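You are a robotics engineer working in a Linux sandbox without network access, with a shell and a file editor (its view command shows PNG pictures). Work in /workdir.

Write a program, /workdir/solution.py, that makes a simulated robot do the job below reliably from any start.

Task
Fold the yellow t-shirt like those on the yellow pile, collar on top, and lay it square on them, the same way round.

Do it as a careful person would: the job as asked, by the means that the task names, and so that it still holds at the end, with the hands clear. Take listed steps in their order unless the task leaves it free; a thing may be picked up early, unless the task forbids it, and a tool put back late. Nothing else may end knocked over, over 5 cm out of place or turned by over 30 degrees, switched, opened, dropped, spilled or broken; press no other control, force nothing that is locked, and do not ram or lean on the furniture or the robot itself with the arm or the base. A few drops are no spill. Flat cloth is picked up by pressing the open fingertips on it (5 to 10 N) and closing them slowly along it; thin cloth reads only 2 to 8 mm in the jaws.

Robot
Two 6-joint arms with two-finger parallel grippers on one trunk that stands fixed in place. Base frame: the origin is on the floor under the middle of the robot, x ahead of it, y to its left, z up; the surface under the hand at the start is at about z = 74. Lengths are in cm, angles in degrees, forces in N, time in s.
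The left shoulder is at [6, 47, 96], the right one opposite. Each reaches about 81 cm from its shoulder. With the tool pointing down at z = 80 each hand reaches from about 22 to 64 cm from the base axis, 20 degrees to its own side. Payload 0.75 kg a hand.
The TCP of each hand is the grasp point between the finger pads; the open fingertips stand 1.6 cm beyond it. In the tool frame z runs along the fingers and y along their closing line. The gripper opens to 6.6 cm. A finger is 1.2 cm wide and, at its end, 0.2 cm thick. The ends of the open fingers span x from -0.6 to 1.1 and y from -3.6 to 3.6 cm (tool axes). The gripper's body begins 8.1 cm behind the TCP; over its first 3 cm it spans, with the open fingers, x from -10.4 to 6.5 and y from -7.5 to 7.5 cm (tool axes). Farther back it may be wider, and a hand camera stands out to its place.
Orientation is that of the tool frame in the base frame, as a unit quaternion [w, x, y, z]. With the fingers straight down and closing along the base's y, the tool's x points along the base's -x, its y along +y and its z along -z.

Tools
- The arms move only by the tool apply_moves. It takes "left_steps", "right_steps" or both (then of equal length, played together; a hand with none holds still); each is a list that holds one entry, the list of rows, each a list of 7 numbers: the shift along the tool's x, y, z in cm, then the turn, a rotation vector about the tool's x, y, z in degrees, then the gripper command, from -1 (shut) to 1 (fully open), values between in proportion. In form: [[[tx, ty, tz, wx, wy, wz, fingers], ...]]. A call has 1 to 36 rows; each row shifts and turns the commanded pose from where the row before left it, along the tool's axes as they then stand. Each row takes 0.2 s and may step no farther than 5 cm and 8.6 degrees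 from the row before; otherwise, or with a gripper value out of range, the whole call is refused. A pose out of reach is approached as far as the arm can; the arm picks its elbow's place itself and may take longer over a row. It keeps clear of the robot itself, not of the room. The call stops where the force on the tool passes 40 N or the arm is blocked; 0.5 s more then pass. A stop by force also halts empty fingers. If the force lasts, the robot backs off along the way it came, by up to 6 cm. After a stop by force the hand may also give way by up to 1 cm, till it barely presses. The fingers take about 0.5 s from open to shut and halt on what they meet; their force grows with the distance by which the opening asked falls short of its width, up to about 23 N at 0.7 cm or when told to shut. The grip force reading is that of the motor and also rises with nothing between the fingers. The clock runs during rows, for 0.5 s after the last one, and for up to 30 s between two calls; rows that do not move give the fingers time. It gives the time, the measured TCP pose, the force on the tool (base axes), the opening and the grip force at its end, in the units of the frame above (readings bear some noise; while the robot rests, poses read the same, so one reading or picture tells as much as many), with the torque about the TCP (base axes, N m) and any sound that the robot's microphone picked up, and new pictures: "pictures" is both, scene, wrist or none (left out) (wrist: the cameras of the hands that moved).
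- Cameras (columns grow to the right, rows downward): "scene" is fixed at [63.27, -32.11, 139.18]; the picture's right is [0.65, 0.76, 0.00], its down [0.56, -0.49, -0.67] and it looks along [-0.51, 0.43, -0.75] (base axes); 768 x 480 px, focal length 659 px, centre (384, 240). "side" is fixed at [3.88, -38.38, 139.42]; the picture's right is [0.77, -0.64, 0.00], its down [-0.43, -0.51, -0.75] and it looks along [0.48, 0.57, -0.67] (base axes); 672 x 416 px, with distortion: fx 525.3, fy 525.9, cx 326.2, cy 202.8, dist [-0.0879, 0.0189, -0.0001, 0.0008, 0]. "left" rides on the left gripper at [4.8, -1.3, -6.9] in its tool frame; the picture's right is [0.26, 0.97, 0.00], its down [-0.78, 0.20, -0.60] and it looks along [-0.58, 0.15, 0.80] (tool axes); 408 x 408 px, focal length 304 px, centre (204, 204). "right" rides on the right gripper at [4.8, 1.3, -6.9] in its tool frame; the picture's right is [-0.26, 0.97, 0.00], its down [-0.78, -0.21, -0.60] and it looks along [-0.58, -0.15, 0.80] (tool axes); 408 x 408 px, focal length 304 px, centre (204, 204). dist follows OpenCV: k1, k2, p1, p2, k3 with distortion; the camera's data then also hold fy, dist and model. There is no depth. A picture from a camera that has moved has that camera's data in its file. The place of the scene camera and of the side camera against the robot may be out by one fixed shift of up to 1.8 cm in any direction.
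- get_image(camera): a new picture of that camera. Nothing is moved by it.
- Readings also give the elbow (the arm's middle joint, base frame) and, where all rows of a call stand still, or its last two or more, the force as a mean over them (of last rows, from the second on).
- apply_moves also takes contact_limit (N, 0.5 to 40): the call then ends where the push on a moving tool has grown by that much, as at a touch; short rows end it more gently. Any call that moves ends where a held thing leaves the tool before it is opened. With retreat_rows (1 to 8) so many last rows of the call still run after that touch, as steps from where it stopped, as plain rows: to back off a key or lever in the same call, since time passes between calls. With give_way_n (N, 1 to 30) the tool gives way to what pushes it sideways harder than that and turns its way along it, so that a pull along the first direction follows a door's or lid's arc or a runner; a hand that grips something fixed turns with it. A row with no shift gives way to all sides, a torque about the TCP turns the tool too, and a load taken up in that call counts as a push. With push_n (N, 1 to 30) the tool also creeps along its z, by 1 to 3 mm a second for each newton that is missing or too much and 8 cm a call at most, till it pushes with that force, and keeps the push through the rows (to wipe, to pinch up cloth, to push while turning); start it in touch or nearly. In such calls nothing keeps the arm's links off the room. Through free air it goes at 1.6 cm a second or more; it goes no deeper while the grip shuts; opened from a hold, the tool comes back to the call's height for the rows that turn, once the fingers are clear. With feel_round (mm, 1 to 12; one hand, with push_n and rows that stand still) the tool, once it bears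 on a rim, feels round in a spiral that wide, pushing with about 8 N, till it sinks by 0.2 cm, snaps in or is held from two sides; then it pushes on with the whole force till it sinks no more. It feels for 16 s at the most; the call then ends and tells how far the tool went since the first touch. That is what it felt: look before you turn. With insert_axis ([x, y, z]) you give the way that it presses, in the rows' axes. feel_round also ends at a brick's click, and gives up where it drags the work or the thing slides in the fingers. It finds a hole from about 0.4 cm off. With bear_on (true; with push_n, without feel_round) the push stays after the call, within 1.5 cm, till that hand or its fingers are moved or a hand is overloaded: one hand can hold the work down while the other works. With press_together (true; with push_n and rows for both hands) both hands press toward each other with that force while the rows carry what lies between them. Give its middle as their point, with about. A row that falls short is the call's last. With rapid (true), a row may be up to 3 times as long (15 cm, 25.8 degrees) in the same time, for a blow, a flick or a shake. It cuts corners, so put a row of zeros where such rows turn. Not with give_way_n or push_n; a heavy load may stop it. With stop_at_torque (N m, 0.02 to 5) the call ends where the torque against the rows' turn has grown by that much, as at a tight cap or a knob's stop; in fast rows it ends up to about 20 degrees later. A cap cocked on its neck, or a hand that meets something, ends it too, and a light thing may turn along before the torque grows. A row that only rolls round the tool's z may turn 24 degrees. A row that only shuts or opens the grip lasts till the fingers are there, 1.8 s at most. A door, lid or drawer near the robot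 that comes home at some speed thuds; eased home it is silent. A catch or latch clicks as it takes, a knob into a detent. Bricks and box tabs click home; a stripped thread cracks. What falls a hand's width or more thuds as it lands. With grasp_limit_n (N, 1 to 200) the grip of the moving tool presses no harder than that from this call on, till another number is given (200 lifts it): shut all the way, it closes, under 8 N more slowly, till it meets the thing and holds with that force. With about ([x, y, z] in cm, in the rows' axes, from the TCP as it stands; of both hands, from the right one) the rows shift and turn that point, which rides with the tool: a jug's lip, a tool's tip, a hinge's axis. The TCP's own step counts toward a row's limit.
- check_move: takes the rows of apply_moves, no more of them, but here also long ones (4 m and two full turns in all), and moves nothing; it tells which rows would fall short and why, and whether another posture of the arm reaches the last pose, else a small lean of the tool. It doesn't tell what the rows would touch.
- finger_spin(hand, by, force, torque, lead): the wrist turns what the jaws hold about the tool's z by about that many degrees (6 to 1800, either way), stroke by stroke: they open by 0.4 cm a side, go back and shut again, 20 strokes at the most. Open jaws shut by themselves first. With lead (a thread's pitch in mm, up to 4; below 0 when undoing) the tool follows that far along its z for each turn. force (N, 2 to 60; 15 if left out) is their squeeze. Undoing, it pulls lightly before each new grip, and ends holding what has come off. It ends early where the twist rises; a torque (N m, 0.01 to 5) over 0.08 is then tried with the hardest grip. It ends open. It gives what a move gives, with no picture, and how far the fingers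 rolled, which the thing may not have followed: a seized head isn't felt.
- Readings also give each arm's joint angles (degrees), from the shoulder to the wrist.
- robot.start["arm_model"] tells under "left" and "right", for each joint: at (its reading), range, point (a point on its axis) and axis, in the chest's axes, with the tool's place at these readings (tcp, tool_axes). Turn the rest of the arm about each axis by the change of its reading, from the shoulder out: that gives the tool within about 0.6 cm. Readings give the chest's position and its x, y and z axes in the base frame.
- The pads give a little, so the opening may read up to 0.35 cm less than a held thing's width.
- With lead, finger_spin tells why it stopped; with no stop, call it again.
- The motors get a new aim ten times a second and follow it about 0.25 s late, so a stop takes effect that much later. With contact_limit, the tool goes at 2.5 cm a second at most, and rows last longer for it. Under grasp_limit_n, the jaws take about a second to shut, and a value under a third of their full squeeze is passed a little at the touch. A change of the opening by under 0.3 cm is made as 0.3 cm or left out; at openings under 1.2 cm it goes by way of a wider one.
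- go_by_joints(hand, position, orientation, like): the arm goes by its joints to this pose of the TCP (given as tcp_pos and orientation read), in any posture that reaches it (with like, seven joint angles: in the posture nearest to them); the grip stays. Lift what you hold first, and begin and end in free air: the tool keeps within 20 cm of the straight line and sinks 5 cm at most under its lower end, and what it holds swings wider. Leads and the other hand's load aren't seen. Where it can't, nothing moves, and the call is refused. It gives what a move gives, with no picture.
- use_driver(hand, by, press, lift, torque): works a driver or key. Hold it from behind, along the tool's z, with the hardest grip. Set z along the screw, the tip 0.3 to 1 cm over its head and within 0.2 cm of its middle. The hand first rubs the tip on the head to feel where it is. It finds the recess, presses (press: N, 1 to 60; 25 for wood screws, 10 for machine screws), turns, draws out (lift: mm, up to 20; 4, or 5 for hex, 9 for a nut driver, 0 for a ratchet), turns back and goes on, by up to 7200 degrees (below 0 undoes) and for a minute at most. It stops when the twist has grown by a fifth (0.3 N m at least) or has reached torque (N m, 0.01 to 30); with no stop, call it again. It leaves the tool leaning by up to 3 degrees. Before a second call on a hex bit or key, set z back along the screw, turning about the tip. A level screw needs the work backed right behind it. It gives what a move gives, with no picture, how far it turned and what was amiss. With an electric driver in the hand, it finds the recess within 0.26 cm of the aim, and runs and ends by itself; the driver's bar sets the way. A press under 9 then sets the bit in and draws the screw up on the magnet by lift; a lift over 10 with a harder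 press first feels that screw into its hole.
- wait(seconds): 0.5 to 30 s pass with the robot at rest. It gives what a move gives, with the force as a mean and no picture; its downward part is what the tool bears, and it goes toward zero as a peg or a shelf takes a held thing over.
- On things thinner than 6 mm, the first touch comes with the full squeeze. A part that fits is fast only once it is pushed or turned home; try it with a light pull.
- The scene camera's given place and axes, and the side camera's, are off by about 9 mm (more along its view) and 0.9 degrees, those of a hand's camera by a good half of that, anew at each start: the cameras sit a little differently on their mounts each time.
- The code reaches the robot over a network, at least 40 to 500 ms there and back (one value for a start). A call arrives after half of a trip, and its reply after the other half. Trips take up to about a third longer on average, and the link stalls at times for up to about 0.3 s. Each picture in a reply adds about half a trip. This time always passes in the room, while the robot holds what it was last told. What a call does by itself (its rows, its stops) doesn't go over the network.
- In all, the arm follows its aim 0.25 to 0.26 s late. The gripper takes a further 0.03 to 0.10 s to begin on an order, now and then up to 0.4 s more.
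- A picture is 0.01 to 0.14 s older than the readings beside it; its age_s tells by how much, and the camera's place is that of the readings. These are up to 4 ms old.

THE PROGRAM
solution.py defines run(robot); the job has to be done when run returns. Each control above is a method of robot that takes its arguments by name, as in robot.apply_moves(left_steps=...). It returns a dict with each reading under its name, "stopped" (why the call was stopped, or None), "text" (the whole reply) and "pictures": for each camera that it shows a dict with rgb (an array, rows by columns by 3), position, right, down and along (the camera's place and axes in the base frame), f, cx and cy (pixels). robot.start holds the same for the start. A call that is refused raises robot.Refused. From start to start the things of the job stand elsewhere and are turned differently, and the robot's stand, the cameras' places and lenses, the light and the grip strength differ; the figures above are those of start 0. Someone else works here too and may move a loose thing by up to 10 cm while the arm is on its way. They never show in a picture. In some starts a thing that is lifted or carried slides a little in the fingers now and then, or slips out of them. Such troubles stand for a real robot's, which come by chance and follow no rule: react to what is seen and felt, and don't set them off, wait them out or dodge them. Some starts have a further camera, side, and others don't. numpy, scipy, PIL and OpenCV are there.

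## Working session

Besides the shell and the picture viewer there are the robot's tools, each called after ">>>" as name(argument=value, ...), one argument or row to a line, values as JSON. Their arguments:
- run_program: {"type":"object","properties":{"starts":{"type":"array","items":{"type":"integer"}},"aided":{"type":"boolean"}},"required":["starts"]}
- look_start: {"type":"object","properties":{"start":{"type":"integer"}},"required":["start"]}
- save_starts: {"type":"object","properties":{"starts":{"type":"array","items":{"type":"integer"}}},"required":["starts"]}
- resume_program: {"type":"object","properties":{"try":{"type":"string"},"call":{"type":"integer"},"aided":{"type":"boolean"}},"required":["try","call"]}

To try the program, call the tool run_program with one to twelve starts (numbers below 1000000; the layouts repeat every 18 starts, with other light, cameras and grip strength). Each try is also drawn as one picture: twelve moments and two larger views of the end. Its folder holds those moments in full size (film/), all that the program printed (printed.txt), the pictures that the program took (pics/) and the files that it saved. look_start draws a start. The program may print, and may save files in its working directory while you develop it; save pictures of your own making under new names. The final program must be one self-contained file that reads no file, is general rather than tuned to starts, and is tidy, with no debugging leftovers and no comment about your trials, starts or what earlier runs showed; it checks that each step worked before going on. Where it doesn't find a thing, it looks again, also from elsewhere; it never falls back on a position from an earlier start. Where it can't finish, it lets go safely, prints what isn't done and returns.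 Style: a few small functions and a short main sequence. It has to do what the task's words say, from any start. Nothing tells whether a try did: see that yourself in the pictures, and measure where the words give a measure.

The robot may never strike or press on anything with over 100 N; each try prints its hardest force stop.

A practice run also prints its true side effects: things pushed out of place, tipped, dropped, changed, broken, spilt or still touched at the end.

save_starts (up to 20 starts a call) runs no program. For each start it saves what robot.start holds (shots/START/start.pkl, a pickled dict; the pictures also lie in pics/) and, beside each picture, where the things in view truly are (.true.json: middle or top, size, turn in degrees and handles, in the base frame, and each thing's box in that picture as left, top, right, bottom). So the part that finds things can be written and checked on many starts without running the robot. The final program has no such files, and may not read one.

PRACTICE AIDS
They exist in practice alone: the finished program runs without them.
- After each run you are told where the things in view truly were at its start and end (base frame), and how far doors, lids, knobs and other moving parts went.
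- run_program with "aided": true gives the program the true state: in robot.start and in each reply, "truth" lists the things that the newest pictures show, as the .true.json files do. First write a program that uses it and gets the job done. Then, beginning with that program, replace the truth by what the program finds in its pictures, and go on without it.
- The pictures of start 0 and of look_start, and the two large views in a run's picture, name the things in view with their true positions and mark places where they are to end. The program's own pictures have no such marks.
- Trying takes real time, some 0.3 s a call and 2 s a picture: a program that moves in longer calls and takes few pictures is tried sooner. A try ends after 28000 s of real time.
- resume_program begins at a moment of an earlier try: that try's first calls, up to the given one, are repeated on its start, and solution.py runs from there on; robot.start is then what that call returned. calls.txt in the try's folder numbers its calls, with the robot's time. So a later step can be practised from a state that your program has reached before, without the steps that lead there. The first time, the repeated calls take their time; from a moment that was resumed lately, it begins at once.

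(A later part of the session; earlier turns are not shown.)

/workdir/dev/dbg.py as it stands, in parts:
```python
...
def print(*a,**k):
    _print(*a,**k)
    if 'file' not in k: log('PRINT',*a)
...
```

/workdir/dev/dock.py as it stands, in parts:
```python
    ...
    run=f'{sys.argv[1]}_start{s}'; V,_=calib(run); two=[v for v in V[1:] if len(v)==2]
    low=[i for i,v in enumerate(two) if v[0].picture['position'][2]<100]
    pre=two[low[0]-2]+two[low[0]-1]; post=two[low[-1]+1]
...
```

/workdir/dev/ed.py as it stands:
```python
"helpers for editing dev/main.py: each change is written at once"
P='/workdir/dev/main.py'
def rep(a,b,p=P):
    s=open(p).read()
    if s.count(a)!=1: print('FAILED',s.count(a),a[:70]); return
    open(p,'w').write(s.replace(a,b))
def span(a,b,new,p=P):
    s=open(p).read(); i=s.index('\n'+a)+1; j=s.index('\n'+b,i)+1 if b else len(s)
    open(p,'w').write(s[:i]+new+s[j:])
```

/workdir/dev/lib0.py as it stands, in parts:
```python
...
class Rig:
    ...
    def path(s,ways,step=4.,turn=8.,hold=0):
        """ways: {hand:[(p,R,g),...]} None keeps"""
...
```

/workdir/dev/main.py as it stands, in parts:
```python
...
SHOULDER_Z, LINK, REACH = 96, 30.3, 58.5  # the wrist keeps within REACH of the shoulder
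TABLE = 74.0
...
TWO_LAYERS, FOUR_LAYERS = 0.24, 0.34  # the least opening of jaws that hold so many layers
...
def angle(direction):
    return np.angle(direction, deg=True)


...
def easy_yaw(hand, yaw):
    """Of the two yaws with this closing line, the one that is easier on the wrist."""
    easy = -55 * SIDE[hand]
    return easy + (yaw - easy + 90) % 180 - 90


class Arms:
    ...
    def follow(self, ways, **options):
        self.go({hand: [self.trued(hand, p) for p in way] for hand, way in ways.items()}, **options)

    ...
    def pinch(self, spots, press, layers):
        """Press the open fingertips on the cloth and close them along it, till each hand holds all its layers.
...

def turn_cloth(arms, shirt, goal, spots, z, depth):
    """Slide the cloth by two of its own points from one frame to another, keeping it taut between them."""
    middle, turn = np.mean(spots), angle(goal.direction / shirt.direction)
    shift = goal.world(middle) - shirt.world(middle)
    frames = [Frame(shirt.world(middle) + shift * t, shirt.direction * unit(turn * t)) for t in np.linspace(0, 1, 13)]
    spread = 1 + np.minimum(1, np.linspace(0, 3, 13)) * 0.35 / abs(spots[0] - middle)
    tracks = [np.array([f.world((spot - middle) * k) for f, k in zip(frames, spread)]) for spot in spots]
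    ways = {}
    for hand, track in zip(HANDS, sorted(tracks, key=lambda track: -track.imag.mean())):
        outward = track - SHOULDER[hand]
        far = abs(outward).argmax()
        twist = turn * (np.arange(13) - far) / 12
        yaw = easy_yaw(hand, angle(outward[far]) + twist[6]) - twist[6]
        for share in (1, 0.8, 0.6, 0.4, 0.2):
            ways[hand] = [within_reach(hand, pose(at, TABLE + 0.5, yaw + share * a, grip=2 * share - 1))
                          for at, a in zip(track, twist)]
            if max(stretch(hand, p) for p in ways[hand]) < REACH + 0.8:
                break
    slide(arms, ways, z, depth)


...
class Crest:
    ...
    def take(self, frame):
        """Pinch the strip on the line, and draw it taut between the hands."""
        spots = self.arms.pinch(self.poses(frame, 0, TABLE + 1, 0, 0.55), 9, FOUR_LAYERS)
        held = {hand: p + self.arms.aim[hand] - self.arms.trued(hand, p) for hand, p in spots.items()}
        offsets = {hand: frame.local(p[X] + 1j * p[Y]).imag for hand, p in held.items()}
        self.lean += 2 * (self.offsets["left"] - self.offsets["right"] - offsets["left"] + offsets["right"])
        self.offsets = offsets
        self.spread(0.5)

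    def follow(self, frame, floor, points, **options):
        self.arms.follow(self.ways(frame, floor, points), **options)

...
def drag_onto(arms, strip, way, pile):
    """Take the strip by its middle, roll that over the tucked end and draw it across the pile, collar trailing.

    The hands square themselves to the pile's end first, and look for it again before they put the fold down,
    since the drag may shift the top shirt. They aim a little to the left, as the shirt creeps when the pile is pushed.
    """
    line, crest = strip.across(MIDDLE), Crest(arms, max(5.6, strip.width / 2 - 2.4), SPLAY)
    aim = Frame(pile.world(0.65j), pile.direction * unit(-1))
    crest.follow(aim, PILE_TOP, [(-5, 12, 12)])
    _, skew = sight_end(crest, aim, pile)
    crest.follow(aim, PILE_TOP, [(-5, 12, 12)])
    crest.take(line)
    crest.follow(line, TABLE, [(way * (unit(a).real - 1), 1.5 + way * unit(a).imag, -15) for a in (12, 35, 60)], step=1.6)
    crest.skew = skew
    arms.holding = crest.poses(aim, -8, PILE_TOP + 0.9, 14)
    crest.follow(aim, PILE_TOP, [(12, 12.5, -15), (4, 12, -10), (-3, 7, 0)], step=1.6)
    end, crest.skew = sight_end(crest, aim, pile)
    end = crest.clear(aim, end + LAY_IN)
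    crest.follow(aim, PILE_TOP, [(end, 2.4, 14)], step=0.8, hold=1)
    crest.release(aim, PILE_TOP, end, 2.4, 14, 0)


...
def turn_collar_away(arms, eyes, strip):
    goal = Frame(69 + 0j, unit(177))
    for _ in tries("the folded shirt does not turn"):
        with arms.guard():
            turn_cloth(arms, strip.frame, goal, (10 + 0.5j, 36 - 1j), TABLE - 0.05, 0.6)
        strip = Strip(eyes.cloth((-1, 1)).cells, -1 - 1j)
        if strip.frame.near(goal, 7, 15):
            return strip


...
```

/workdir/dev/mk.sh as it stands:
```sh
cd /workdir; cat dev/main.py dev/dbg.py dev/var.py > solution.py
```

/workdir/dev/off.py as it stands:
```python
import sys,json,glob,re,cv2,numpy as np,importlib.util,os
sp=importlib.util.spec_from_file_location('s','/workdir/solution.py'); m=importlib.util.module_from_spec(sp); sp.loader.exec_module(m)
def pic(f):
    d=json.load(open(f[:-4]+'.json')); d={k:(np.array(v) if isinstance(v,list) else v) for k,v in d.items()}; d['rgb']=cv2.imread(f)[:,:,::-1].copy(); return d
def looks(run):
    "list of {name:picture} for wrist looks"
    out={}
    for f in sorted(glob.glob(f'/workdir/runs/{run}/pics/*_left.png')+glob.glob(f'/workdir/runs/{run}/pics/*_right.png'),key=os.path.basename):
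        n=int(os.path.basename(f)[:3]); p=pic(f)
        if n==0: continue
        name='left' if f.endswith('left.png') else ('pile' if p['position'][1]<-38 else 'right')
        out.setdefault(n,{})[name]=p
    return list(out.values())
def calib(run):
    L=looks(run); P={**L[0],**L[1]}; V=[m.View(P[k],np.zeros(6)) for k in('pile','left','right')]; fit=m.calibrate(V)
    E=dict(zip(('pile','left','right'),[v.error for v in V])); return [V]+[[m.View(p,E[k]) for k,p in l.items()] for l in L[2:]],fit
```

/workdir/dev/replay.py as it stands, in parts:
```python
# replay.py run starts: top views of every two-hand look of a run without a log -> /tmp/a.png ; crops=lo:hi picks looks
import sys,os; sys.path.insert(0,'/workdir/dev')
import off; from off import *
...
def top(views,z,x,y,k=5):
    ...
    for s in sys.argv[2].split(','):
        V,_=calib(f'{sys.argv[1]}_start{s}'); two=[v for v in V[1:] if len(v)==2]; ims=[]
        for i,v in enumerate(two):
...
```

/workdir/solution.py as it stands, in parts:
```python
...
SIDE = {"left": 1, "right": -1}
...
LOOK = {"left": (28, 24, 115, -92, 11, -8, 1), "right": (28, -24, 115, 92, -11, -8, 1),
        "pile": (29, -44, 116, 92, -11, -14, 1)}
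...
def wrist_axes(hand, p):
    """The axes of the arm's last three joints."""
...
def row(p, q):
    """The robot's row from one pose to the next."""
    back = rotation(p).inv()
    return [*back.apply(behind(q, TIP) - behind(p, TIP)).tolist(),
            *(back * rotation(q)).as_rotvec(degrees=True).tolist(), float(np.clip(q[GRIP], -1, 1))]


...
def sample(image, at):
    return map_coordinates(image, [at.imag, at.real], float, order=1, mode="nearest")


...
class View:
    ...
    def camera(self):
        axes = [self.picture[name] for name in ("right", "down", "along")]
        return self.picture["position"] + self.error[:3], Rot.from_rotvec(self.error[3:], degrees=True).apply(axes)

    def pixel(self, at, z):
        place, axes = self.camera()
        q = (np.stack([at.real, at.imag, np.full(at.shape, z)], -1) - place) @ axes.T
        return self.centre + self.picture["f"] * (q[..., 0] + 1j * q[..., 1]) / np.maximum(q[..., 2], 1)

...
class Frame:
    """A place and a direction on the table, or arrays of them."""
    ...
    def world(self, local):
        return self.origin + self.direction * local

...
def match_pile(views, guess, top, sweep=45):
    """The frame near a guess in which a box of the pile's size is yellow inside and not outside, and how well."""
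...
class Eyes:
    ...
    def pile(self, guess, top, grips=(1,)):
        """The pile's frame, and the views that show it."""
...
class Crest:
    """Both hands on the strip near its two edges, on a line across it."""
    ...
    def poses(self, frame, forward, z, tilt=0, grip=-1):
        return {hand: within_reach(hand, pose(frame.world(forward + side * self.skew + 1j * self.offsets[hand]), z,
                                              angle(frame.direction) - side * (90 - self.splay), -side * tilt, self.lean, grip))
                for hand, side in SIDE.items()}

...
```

View /tmp/a.png

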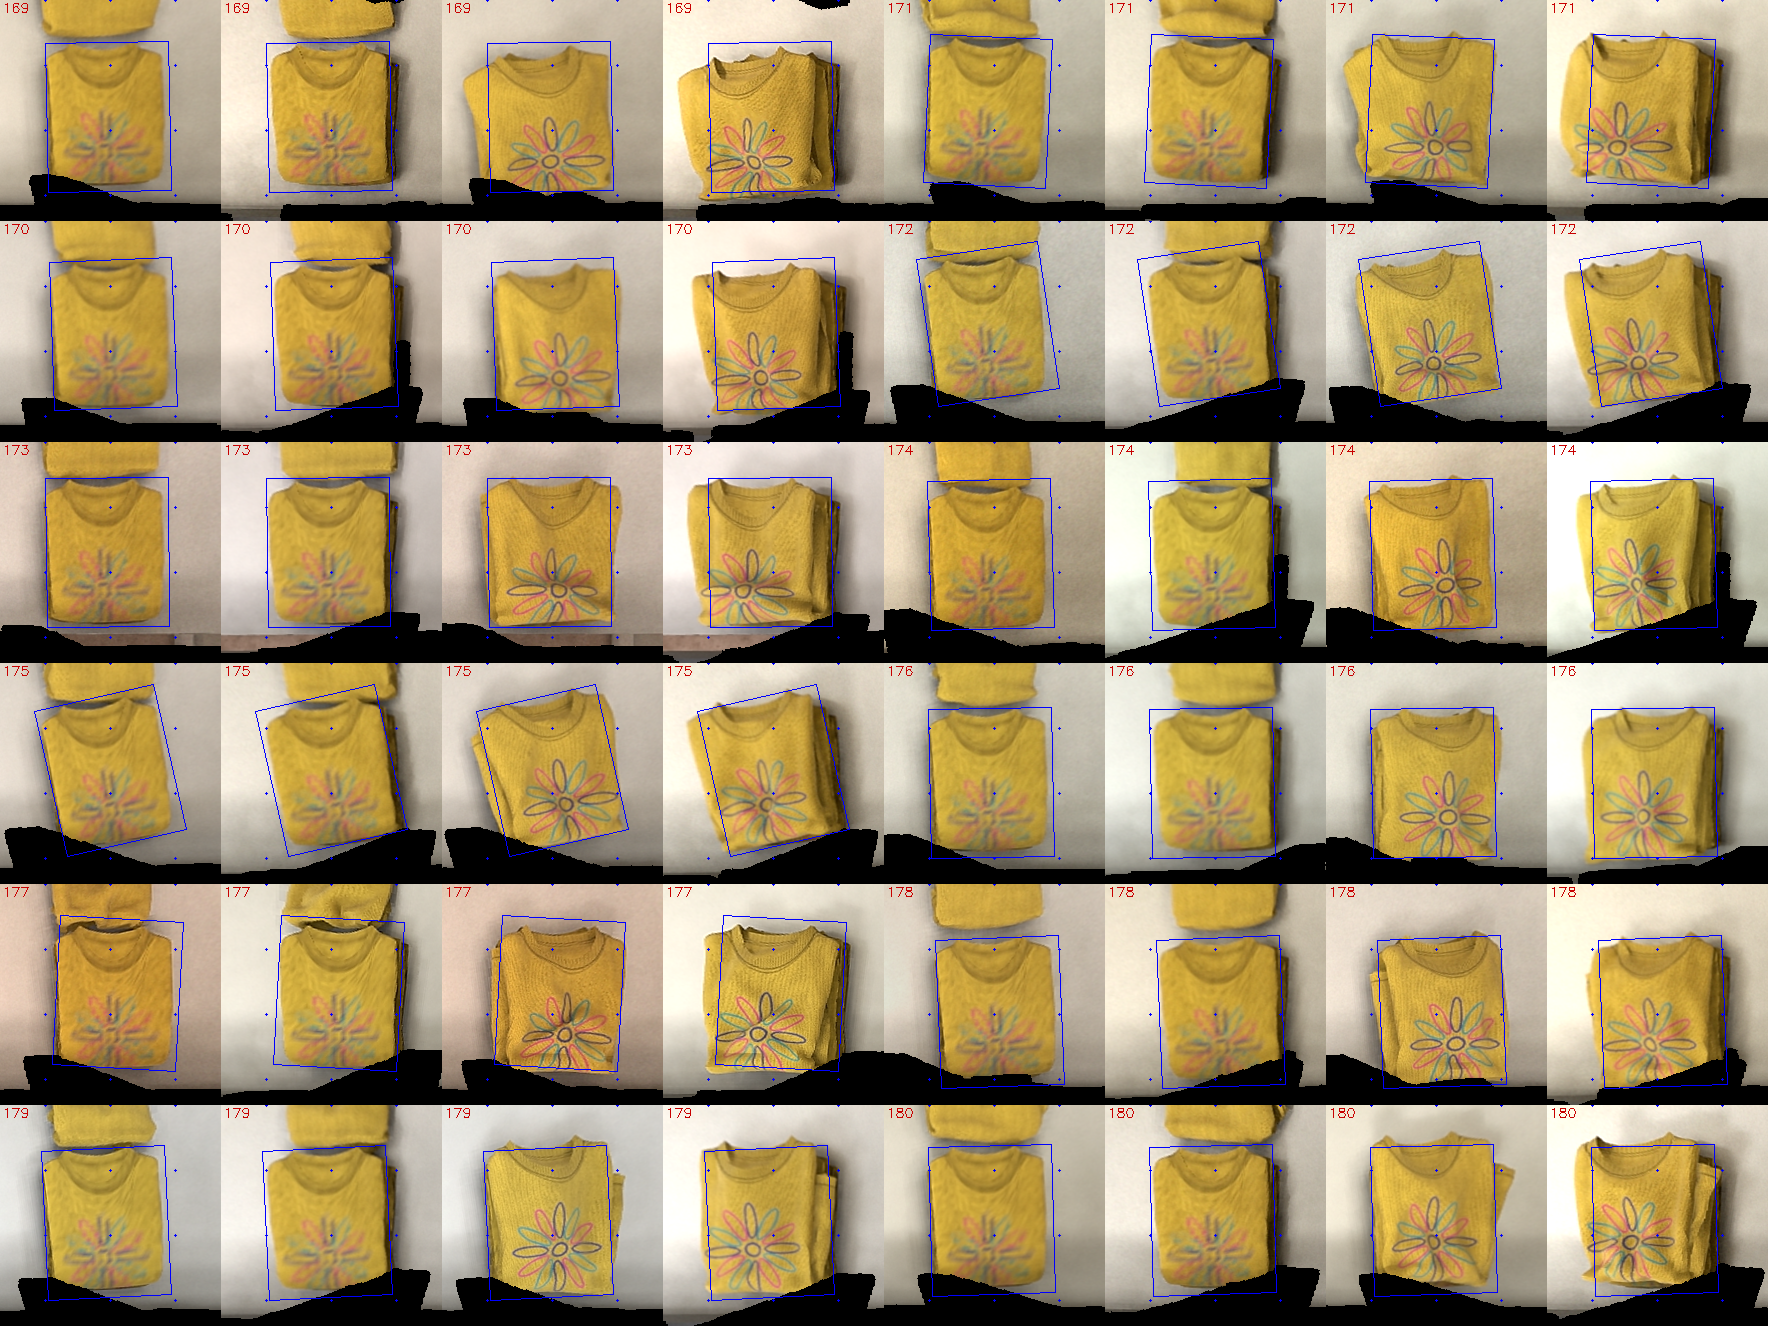

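```bash
cd /workdir && cat > dev/replay3.py <<'E'
import sys; sys.path.insert(0,'/workdir/dev')
from replay import *
rows=[]
for s in sys.argv[2].split(','):
    V,_=calib(f'{sys.argv[1]}_start{s}'); two=[v for v in V[1:] if len(v)==2]
    low=[i for i,v in enumerate(two) if v[0].picture['position'][2]<100]
    ims=[top(two[i],74.6,(26,72),(-26,26),6.2)[:285] for i in (1,2)]
    ims+=[top(two[i]+two[i+1],74.6,(22 if i==3 else 38,68+(i>3)*16+(i==3)*0),(-14,14),6.2)[:285] if i>3 else top(two[i]+two[i+1],74.6,(26,72),(-14,14),6.2)[:285] for i in (3,5,7,low[0]-2)]
    ims+=[cv2.resize(v.picture['rgb'][:,:,::-1],(285,285)) for v in two[low[-1]][:2]]
    cv2.putText(ims[0],s,(2,12),0,.45,(0,0,200),1)
    rows.append(np.hstack(ims))
cv2.imwrite('/tmp/a.png',np.vstack(rows))
E
timeout 250 python3 dev/replay3.py 040 169,171,172,176
```

```text
(no output)
```

View /tmp/a.png

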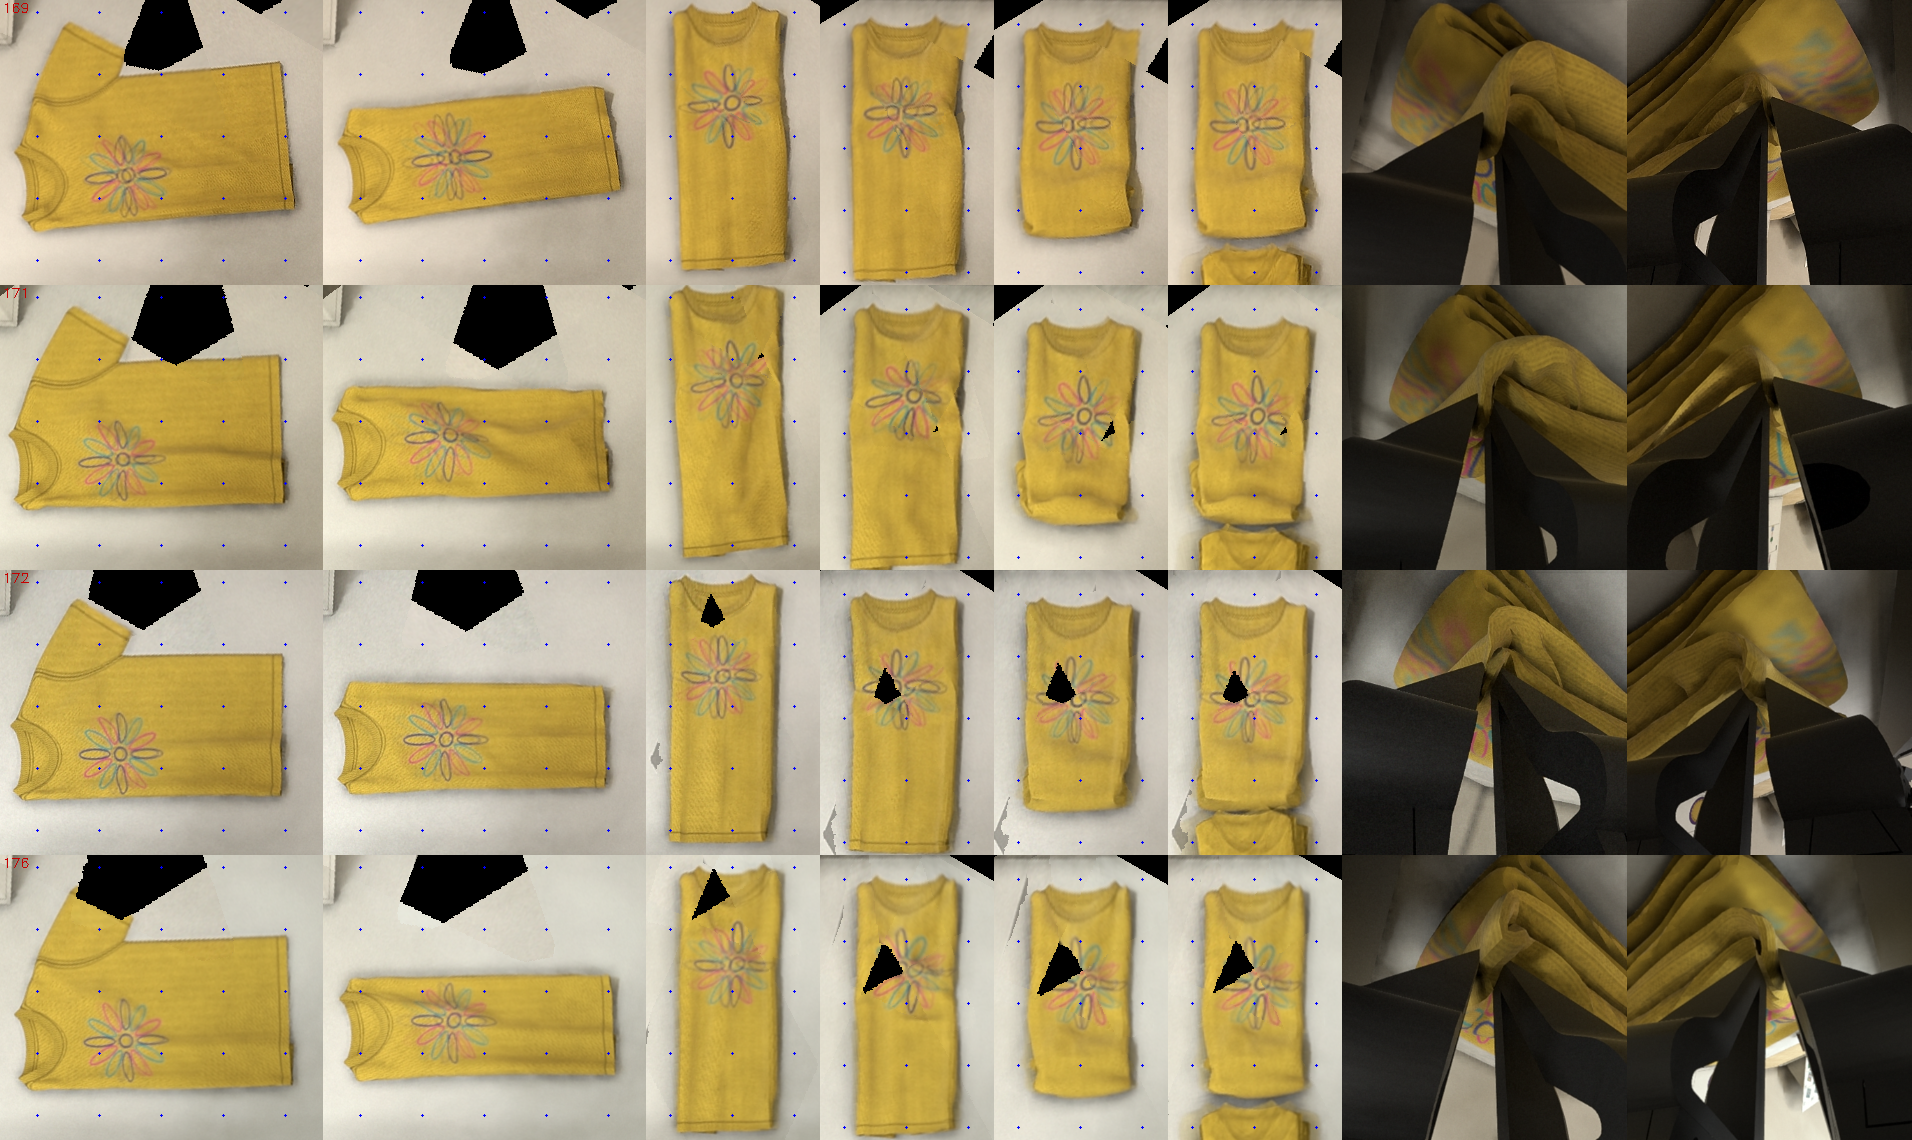

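```bash
cd /workdir && cat > dev/side.py <<'E'
import sys; sys.path.insert(0,'/workdir/dev')
from replay import *
ims=[]
for s in sys.argv[2].split(','):
    run=f'{sys.argv[1]}_start{s}'; V,_=calib(run); two=[v for v in V[1:] if len(v)==2]
    E={'left':V[0][1].error,'right':V[0][2].error}
    off={h:np.linalg.solve(m.wrist_axes(h,np.array(m.LOOK[h],float)).T,E[h][3:]) for h in m.HANDS}
    low=[i for i,v in enumerate(two) if v[0].picture['position'][2]<100]
    pre=two[low[0]-2]+two[low[0]-1]; pile,_=m.match_pile(pre,m.Frame(32+0j,1),78.2)
    crest=m.Crest(None,5.8,m.SPLAY); P=crest.poses(pile,-8,81.2,12); out=s; row=[]
    for k in low:
      for h,v in zip(m.HANDS,two[k]):
        v.error=np.r_[0,0,0,off[h]@m.wrist_axes(h,P[h])]; S=m.SIDE[h]
        local=np.arange(-9.5,-15.5,-0.1)[:,None]+1j*S*np.arange(0.5,6.6,0.5); px=v.pixel(pile.world(local),77.5)
        votes=(m.sample(v.hidden,px)==0)*(m.sample(v.yellow,px)-.3); e=local[votes.sum(1).cumsum().argmax(),0].real
        local=1j*S*np.arange(6,14,0.1)[:,None]+np.arange(-8,0,0.5); px=v.pixel(pile.world(local),76.8)
        sh=m.sample(v.hidden,px)==0; votes=sh*(m.sample(v.yellow,px)-.5); y=local[votes.sum(1).cumsum().argmax(),0].imag
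        out+=f' | {h[0]} end {e:5.1f} side {y:5.1f} cam {pile.local(v.camera()[0][:2]@[1,1j]).imag:5.1f} seen {sh.mean():.2f}'
        if k==low[0]:
            im=np.ascontiguousarray(v.picture['rgb'][:,:,::-1]); Q=v.pixel(pile.world(np.r_[np.linspace(2,-11.45,9)+9.45j*S,-11.45+1j*S*np.linspace(9.45,0,9)]),77.5)
            cv2.polylines(im,[np.c_[Q.real,Q.imag].astype(np.int32)],False,(255,0,0),1); cv2.putText(im,s,(2,14),0,.6,(0,0,255),2); row.append(cv2.resize(im,(236,236)))
    print(out); ims.append(np.hstack(row))
cv2.imwrite('/tmp/a.png',np.vstack([np.hstack(ims[i:i+4]) for i in range(0,len(ims),4)]))
E
timeout 250 python3 dev/side.py 040 169,170,171,172,173,174,175,176,177,178,179,180; grep -h "^STRIP_SPOTS\|STRIP_SPOTS *=" runs/0*/solution.py | uniq -c; grep -n "aim = Frame" dev/main_039.py
```

```text
169 | l end -10.8 side   8.7 cam  14.7 seen 0.62 | r end -11.6 side  -9.5 cam -13.6 seen 0.44 | l end -12.6 side   9.9 cam  14.9 seen 0.61 | r end -12.9 side  -9.5 cam -13.9 seen 0.51
170 | l end -11.6 side   9.4 cam  14.4 seen 0.53 | r end -11.4 side  -8.8 cam -12.6 seen 0.29 | l end -12.7 side   9.5 cam  15.1 seen 0.58 | r end -12.2 side  -8.9 cam -12.5 seen 0.26
171 | l end -11.2 side   9.5 cam  15.2 seen 0.69 | r end -12.0 side  -9.3 cam -13.3 seen 0.40 | l end -11.2 side  10.3 cam  15.6 seen 0.73 | r end -12.0 side  -9.4 cam -13.8 seen 0.50
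172 | l end -11.8 side   9.5 cam  15.0 seen 0.64 | r end -11.7 side  -9.1 cam -12.9 seen 0.35 | l end -11.9 side   9.5 cam  15.4 seen 0.65 | r end -11.9 side  -9.0 cam -13.0 seen 0.37
173 | l end -11.5 side   9.9 cam  14.8 seen 0.60 | r end -11.7 side  -8.9 cam -12.6 seen 0.32 | l end -11.9 side   9.9 cam  15.2 seen 0.60 | r end -11.8 side  -8.9 cam -13.0 seen 0.34
174 | l end -10.9 side   9.5 cam  14.4 seen 0.54 | r end -10.7 side  -8.8 cam -12.4 seen 0.26 | l end -11.6 side   9.9 cam  14.3 seen 0.51 | r end -11.1 side  -8.9 cam -12.2 seen 0.25
175 | l end -11.5 side   9.2 cam  14.9 seen 0.59 | r end -11.3 side  -9.2 cam -12.8 seen 0.32 | l end -11.6 side   9.4 cam  14.4 seen 0.51 | r end -11.2 side  -9.0 cam -12.5 seen 0.29
176 | l end -10.6 side   9.4 cam  14.2 seen 0.49 | r end -11.1 side  -8.8 cam -12.7 seen 0.30 | l end -10.7 side   9.5 cam  14.5 seen 0.52 | r end -11.4 side  -8.8 cam -12.9 seen 0.30
177 | l end -10.9 side   9.6 cam  14.4 seen 0.54 | r end -11.3 side  -9.2 cam -12.6 seen 0.32 | l end -11.1 side   9.6 cam  14.4 seen 0.50 | r end -11.5 side  -9.2 cam -13.1 seen 0.35
178 | l end -10.5 side   9.4 cam  14.1 seen 0.49 | r end -10.7 side  -9.3 cam -12.9 seen 0.34 | l end -10.6 side   9.6 cam  14.3 seen 0.50 | r end -10.8 side  -9.5 cam -13.3 seen 0.40
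179 | l end -10.4 side   8.7 cam  14.5 seen 0.54 | r end -10.1 side  -9.4 cam -12.6 seen 0.30 | l end -10.3 side   8.8 cam  14.8 seen 0.56 | r end -10.1 side  -9.6 cam -12.9 seen 0.33
180 | l end -10.9 side   9.3 cam  14.6 seen 0.57 | r end -10.9 side  -8.8 cam -12.9 seen 0.30 | l end -10.9 side   9.4 cam  14.6 seen 0.52 | r end -11.0 side  -9.2 cam -12.6 seen 0.29
      1 VARIANTS={18:dict(TUCK=9.5,DRAG_H=9,EARLY=1.5),19:dict(TUCK=8.5,DRAG_H=9,NECK_X=81,STRIP_SPOTS=(20.5-3j,38+1j)),20:dict(TUCK=10.5,DRAG_H=9,TUCK_END=-1),21:dict(TUCK=9.5,DRAG_H=12),
      1  24:dict(TUCK=9.5,DRAG_H=7,TUCK_END=-1),25:dict(TUCK=11.5,DRAG_H=9,NECK_X=78.5,STRIP_SPOTS=(17.5-3j,37+1j)),26:dict(TUCK=9.5,DRAG_H=11,EARLY=1),28:dict(TUCK=10,DRAG_H=10,DRAG_OPENING=0,STRIP_SPOTS=(19.3-3j,34+1j),EARLY=2),
      1  31:dict(TUCK=9,DRAG_H=13,DRAG_OPENING=0,TUCK_END=-1,NECK_X=81,STRIP_SPOTS=(20-4j,38+1j),EARLY=2),32:dict(TUCK=9.5,DRAG_H=10,EARLY=6)}
      1 VARIANTS={18:dict(TUCK=9.5,DRAG_H=9,EARLY=1.5),19:dict(TUCK=8.5,DRAG_H=9,NECK_X=81,STRIP_SPOTS=(20.5-3j,38+1j)),20:dict(TUCK=10.5,DRAG_H=9,TUCK_END=-1),21:dict(TUCK=9.5,DRAG_H=12),
      1  24:dict(TUCK=9.5,DRAG_H=7,TUCK_END=-1),25:dict(TUCK=11.5,DRAG_H=9,NECK_X=78.5,STRIP_SPOTS=(17.5-3j,37+1j)),26:dict(TUCK=9.5,DRAG_H=11,EARLY=1),28:dict(TUCK=10,DRAG_H=10,DRAG_OPENING=0,STRIP_SPOTS=(19.3-3j,34+1j),EARLY=2),
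      1  31:dict(TUCK=9,DRAG_H=13,DRAG_OPENING=0,TUCK_END=-1,NECK_X=81,STRIP_SPOTS=(20-4j,38+1j),EARLY=2),32:dict(TUCK=9.5,DRAG_H=10,EARLY=6)}
      1 VARIANTS={18:dict(TUCK=9.5,DRAG_H=9,EARLY=1.5),19:dict(TUCK=8.5,DRAG_H=9,NECK_X=81,STRIP_SPOTS=(20.5-3j,38+1j)),20:dict(TUCK=10.5,DRAG_H=9,TUCK_END=-1),21:dict(TUCK=9.5,DRAG_H=12),
      1  24:dict(TUCK=9.5,DRAG_H=7,TUCK_END=-1),25:dict(TUCK=11.5,DRAG_H=9,NECK_X=78.5,STRIP_SPOTS=(17.5-3j,37+1j)),26:dict(TUCK=9.5,DRAG_H=11,EARLY=1),28:dict(TUCK=10,DRAG_H=10,DRAG_OPENING=0,STRIP_SPOTS=(19.3-3j,34+1j),EARLY=2),
      1  31:dict(TUCK=9,DRAG_H=13,DRAG_OPENING=0,TUCK_END=-1,NECK_X=81,STRIP_SPOTS=(20-4j,38+1j),EARLY=2),32:dict(TUCK=9.5,DRAG_H=10,EARLY=6)}
      1 VARIANTS={18:dict(TUCK=9.5,DRAG_H=9,EARLY=1.5),19:dict(TUCK=8.5,DRAG_H=9,NECK_X=81,STRIP_SPOTS=(20.5-3j,38+1j)),20:dict(TUCK=10.5,DRAG_H=9,TUCK_END=-1),21:dict(TUCK=9.5,DRAG_H=12),
      1  24:dict(TUCK=9.5,DRAG_H=7,TUCK_END=-1),25:dict(TUCK=11.5,DRAG_H=9,NECK_X=78.5,STRIP_SPOTS=(17.5-3j,37+1j)),26:dict(TUCK=9.5,DRAG_H=11,EARLY=1),28:dict(TUCK=10,DRAG_H=10,DRAG_OPENING=0,STRIP_SPOTS=(19.3-3j,34+1j),EARLY=2),
      1  31:dict(TUCK=9,DRAG_H=13,DRAG_OPENING=0,TUCK_END=-1,NECK_X=81,STRIP_SPOTS=(20-4j,38+1j),EARLY=2),32:dict(TUCK=9.5,DRAG_H=10,EARLY=6)}
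      1 VARIANTS={18:dict(TUCK=9.5,DRAG_H=9,EARLY=1.5),19:dict(TUCK=8.5,DRAG_H=9,NECK_X=81,STRIP_SPOTS=(20.5-3j,38+1j)),20:dict(TUCK=10.5,DRAG_H=9,TUCK_END=-1),21:dict(TUCK=9.5,DRAG_H=12),
      1  24:dict(TUCK=9.5,DRAG_H=7,TUCK_END=-1),25:dict(TUCK=11.5,DRAG_H=9,NECK_X=78.5,STRIP_SPOTS=(17.5-3j,37+1j)),26:dict(TUCK=9.5,DRAG_H=11,EARLY=1),28:dict(TUCK=10,DRAG_H=10,DRAG_OPENING=0,STRIP_SPOTS=(19.3-3j,34+1j),EARLY=2),
      1  31:dict(TUCK=9,DRAG_H=13,DRAG_OPENING=0,TUCK_END=-1,NECK_X=81,STRIP_SPOTS=(20-4j,38+1j),EARLY=2),32:dict(TUCK=9.5,DRAG_H=10,EARLY=6)}
      1 VARIANTS={18:dict(TUCK=9.5,DRAG_H=9,EARLY=1.5),19:dict(TUCK=8.5,DRAG_H=9,NECK_X=81,STRIP_SPOTS=(20.5-3j,38+1j)),20:dict(TUCK=10.5,DRAG_H=9,TUCK_END=-1),21:dict(TUCK=9.5,DRAG_H=12),
      1  24:dict(TUCK=9.5,DRAG_H=7,TUCK_END=-1),25:dict(TUCK=11.5,DRAG_H=9,NECK_X=78.5,STRIP_SPOTS=(17.5-3j,37+1j)),26:dict(TUCK=9.5,DRAG_H=11,EARLY=1),28:dict(TUCK=10,DRAG_H=10,DRAG_OPENING=0,STRIP_SPOTS=(19.3-3j,34+1j),EARLY=2),
      1  31:dict(TUCK=9,DRAG_H=13,DRAG_OPENING=0,TUCK_END=-1,NECK_X=81,STRIP_SPOTS=(20-4j,38+1j),EARLY=2),32:dict(TUCK=9.5,DRAG_H=10,EARLY=6)}
      1 VARIANTS={18:dict(TUCK=9.5,DRAG_H=9,EARLY=1.5),19:dict(TUCK=8.5,DRAG_H=9,NECK_X=81,STRIP_SPOTS=(20.5-3j,38+1j)),20:dict(TUCK=10.5,DRAG_H=9,TUCK_END=-1),21:dict(TUCK=9.5,DRAG_H=12),
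      1  24:dict(TUCK=9.5,DRAG_H=7,TUCK_END=-1),25:dict(TUCK=11.5,DRAG_H=9,NECK_X=78.5,STRIP_SPOTS=(17.5-3j,37+1j)),26:dict(TUCK=9.5,DRAG_H=11,EARLY=1),28:dict(TUCK=10,DRAG_H=10,DRAG_OPENING=0,STRIP_SPOTS=(19.3-3j,34+1j),EARLY=2),
      1  31:dict(TUCK=9,DRAG_H=13,DRAG_OPENING=0,TUCK_END=-1,NECK_X=81,STRIP_SPOTS=(20-4j,38+1j),EARLY=2),32:dict(TUCK=9.5,DRAG_H=10,EARLY=6)}
      1 VARIANTS={18:dict(TUCK=9.5,DRAG_H=9,EARLY=1.5),19:dict(TUCK=8.5,DRAG_H=9,NECK_X=81,STRIP_SPOTS=(20.5-3j,38+1j)),20:dict(TUCK=10.5,DRAG_H=9,TUCK_END=-1),21:dict(TUCK=9.5,DRAG_H=12),
      1  24:dict(TUCK=9.5,DRAG_H=7,TUCK_END=-1),25:dict(TUCK=11.5,DRAG_H=9,NECK_X=78.5,STRIP_SPOTS=(17.5-3j,37+1j)),26:dict(TUCK=9.5,DRAG_H=11,EARLY=1),28:dict(TUCK=10,DRAG_H=10,DRAG_OPENING=0,STRIP_SPOTS=(19.3-3j,34+1j),EARLY=2),
      1  31:dict(TUCK=9,DRAG_H=13,DRAG_OPENING=0,TUCK_END=-1,NECK_X=81,STRIP_SPOTS=(20-4j,38+1j),EARLY=2),32:dict(TUCK=9.5,DRAG_H=10,EARLY=6)}
      1 VARIANTS={18:dict(TUCK=9.5,DRAG_H=9,EARLY=1.5),19:dict(TUCK=8.5,DRAG_H=9,NECK_X=81,STRIP_SPOTS=(20.5-3j,38+1j)),20:dict(TUCK=10.5,DRAG_H=9,TUCK_END=-1),21:dict(TUCK=9.5,DRAG_H=12),
      1  24:dict(TUCK=9.5,DRAG_H=7,TUCK_END=-1),25:dict(TUCK=11.5,DRAG_H=9,NECK_X=78.5,STRIP_SPOTS=(17.5-3j,37+1j)),26:dict(TUCK=9.5,DRAG_H=11,EARLY=1),28:dict(TUCK=10,DRAG_H=10,DRAG_OPENING=0,STRIP_SPOTS=(19.3-3j,34+1j),EARLY=2),
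      1  31:dict(TUCK=9,DRAG_H=13,DRAG_OPENING=0,TUCK_END=-1,NECK_X=81,STRIP_SPOTS=(20-4j,38+1j),EARLY=2),32:dict(TUCK=9.5,DRAG_H=10,EARLY=6)}
      1 VARIANTS={18:dict(TUCK=9.5,DRAG_H=9,EARLY=1.5),19:dict(TUCK=8.5,DRAG_H=9,NECK_X=81,STRIP_SPOTS=(20.5-3j,38+1j)),20:dict(TUCK=10.5,DRAG_H=9,TUCK_END=-1),21:dict(TUCK=9.5,DRAG_H=12),
      1  24:dict(TUCK=9.5,DRAG_H=7,TUCK_END=-1),25:dict(TUCK=11.5,DRAG_H=9,NECK_X=78.5,STRIP_SPOTS=(17.5-3j,37+1j)),26:dict(TUCK=9.5,DRAG_H=11,EARLY=1),28:dict(TUCK=10,DRAG_H=10,DRAG_OPENING=0,STRIP_SPOTS=(19.3-3j,34+1j),EARLY=2),
      1  31:dict(TUCK=9,DRAG_H=13,DRAG_OPENING=0,TUCK_END=-1,NECK_X=81,STRIP_SPOTS=(20-4j,38+1j),EARLY=2),32:dict(TUCK=9.5,DRAG_H=10,EARLY=6)}
     12  8:dict(PULL=-0.3,TUCK_OPENING=0,HALF_PRESS=11,STRIP_SPOTS=(7+2j,37-2j),TURNED_X=66),9:dict(PULL=0,DRAG_OPENING=-0.2,TUCK_OPENING=-0.2,SLIDE_Z=73.5),11:dict(TUCK=9.5,HALF_PRESS=9,SLIDE_Z=73.5),12:dict(PULL=0,INSET=2.5,STRIP_SPOTS=(11+0j,36-1j),TURNED_X=70),
726:    aim = Frame(pile.world(0.7j), pile.direction * unit(-2.5))
731:    aim = Frame(aim.world((left + right) / 2), aim.direction * unit(np.clip(4.7 * (right - left), -6, 6) + 1.5))
```

View /tmp/a.png

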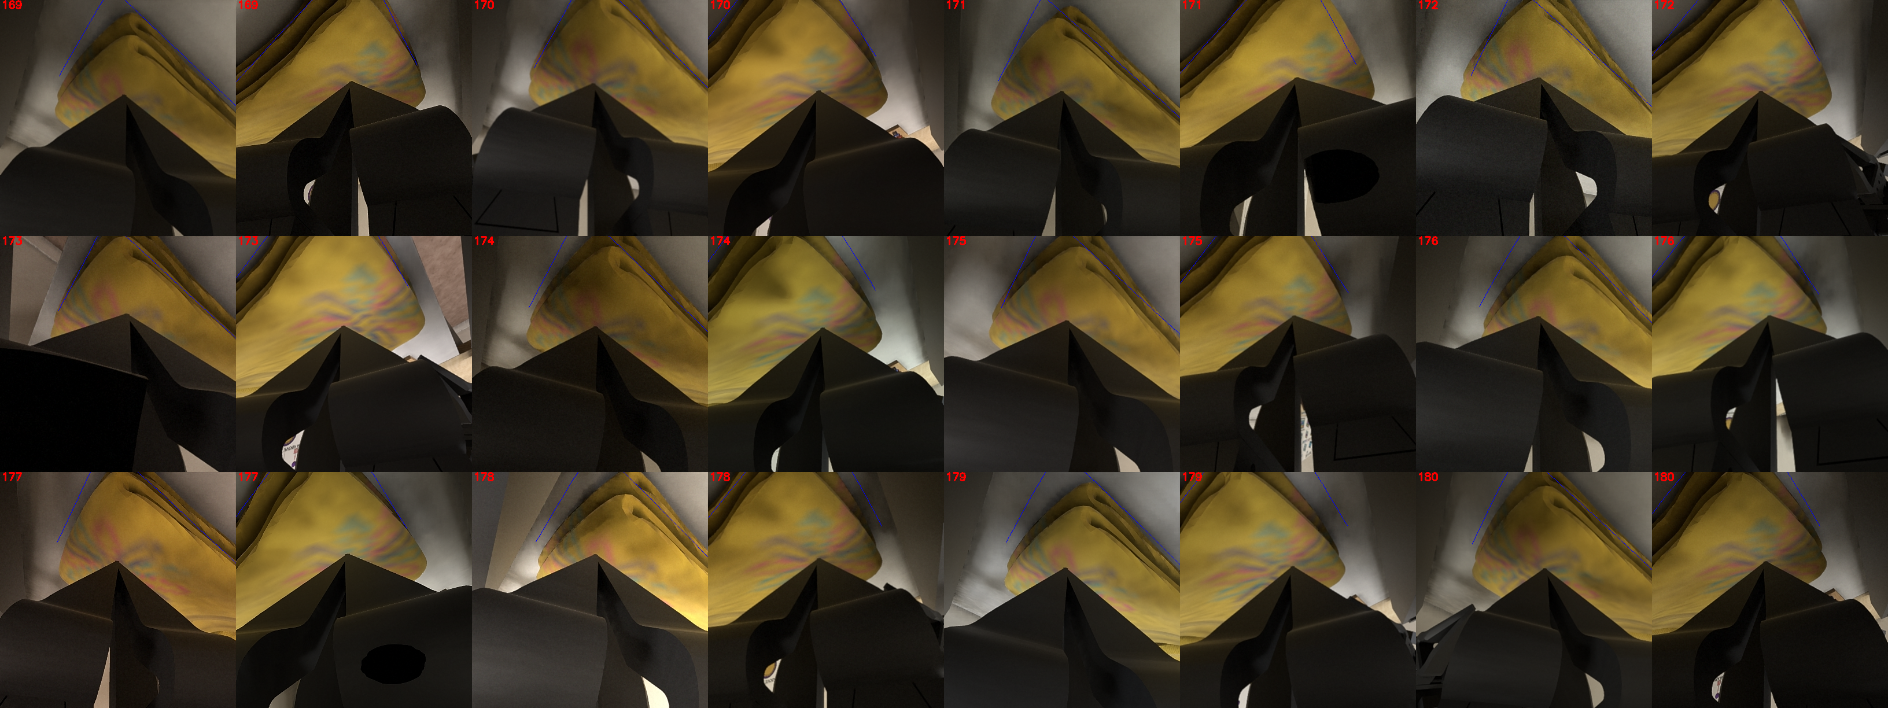

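```bash
cd /workdir && python3 - <<'E'
import sys; sys.path.insert(0,'/workdir/dev')
from ed import *
rep('''def turn_cloth(arms, shirt, goal, spots, z, depth):
    """Slide the cloth by two of its own points from one frame to another, keeping it taut between them."""
''','''def turn_cloth(arms, shirt, goal, spots, z, depth, straddle=False):
    """Slide the cloth by two of its own points from one frame to another, keeping it taut between them.

    To straddle is to set one finger on each folded side, which a hand can do where it need not lean.
    """
''')
rep('''        yaw = easy_yaw(hand, angle(outward[far]) + twist[6]) - twist[6]
''','''        heading = frames[far].direction if straddle and abs(outward[far]) < REACH else outward[far]
        yaw = easy_yaw(hand, angle(heading) + twist[6]) - twist[6]
''')
rep("(10 + 0.5j, 36 - 1j), TABLE - 0.05, 0.6)","(10 + 0.5j, 36 - 0.5j), TABLE - 0.05, 0.6, straddle=True)")
rep("pile.world(0.65j)","pile.world(0.25j)")
rep('''        spots = self.arms.pinch(self.poses(frame, 0, TABLE + 1, 0, 0.55), 9, FOUR_LAYERS)
''','''        self.follow(frame, TABLE, [(0, 12), (0, 6)], hold=2, pictures="wrist")
        spots = self.arms.pinch(self.poses(frame, 0, TABLE + 1, 0, 0.55), 9, FOUR_LAYERS)
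''')
E
sh dev/mk.sh; timeout 280 python3 dev/dry2.py 0 2 2>&1 | tail -8; cp dev/main.py solution.py; cp dev/main.py dev/main_041.py; diff dev/main_040.py solution.py
```

```text
== 0 37.2 -45.5 33  32-17/-6(c9)  31-0/2(c6)  30-19/-1(c7)  36-46/27(c8)  4s
== 2 34.1 -44 15  32-15/-4(c8)  31-0/2(c6)  30-16/-2(c6)  34-44/16(c7)  4s|604,605c604,608
< def turn_cloth(arms, shirt, goal, spots, z, depth):
<     """Slide the cloth by two of its own points from one frame to another, keeping it taut between them."""
---
> def turn_cloth(arms, shirt, goal, spots, z, depth, straddle=False):
>     """Slide the cloth by two of its own points from one frame to another, keeping it taut between them.
> 
>     To straddle is to set one finger on each folded side, which a hand can do where it need not lean.
>     """
616c619,620
<         yaw = easy_yaw(hand, angle(outward[far]) + twist[6]) - twist[6]
---
>         heading = frames[far].direction if straddle and abs(outward[far]) < REACH else outward[far]
>         yaw = easy_yaw(hand, angle(heading) + twist[6]) - twist[6]
671a676
>         self.follow(frame, TABLE, [(0, 12), (0, 6)], hold=2, pictures="wrist")
729c734
<     aim = Frame(pile.world(0.65j), pile.direction * unit(-1))
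---
>     aim = Frame(pile.world(0.25j), pile.direction * unit(-1))
915c920
<             turn_cloth(arms, strip.frame, goal, (10 + 0.5j, 36 - 1j), TABLE - 0.05, 0.6)
---
>             turn_cloth(arms, strip.frame, goal, (10 + 0.5j, 36 - 0.5j), TABLE - 0.05, 0.6, straddle=True)
```

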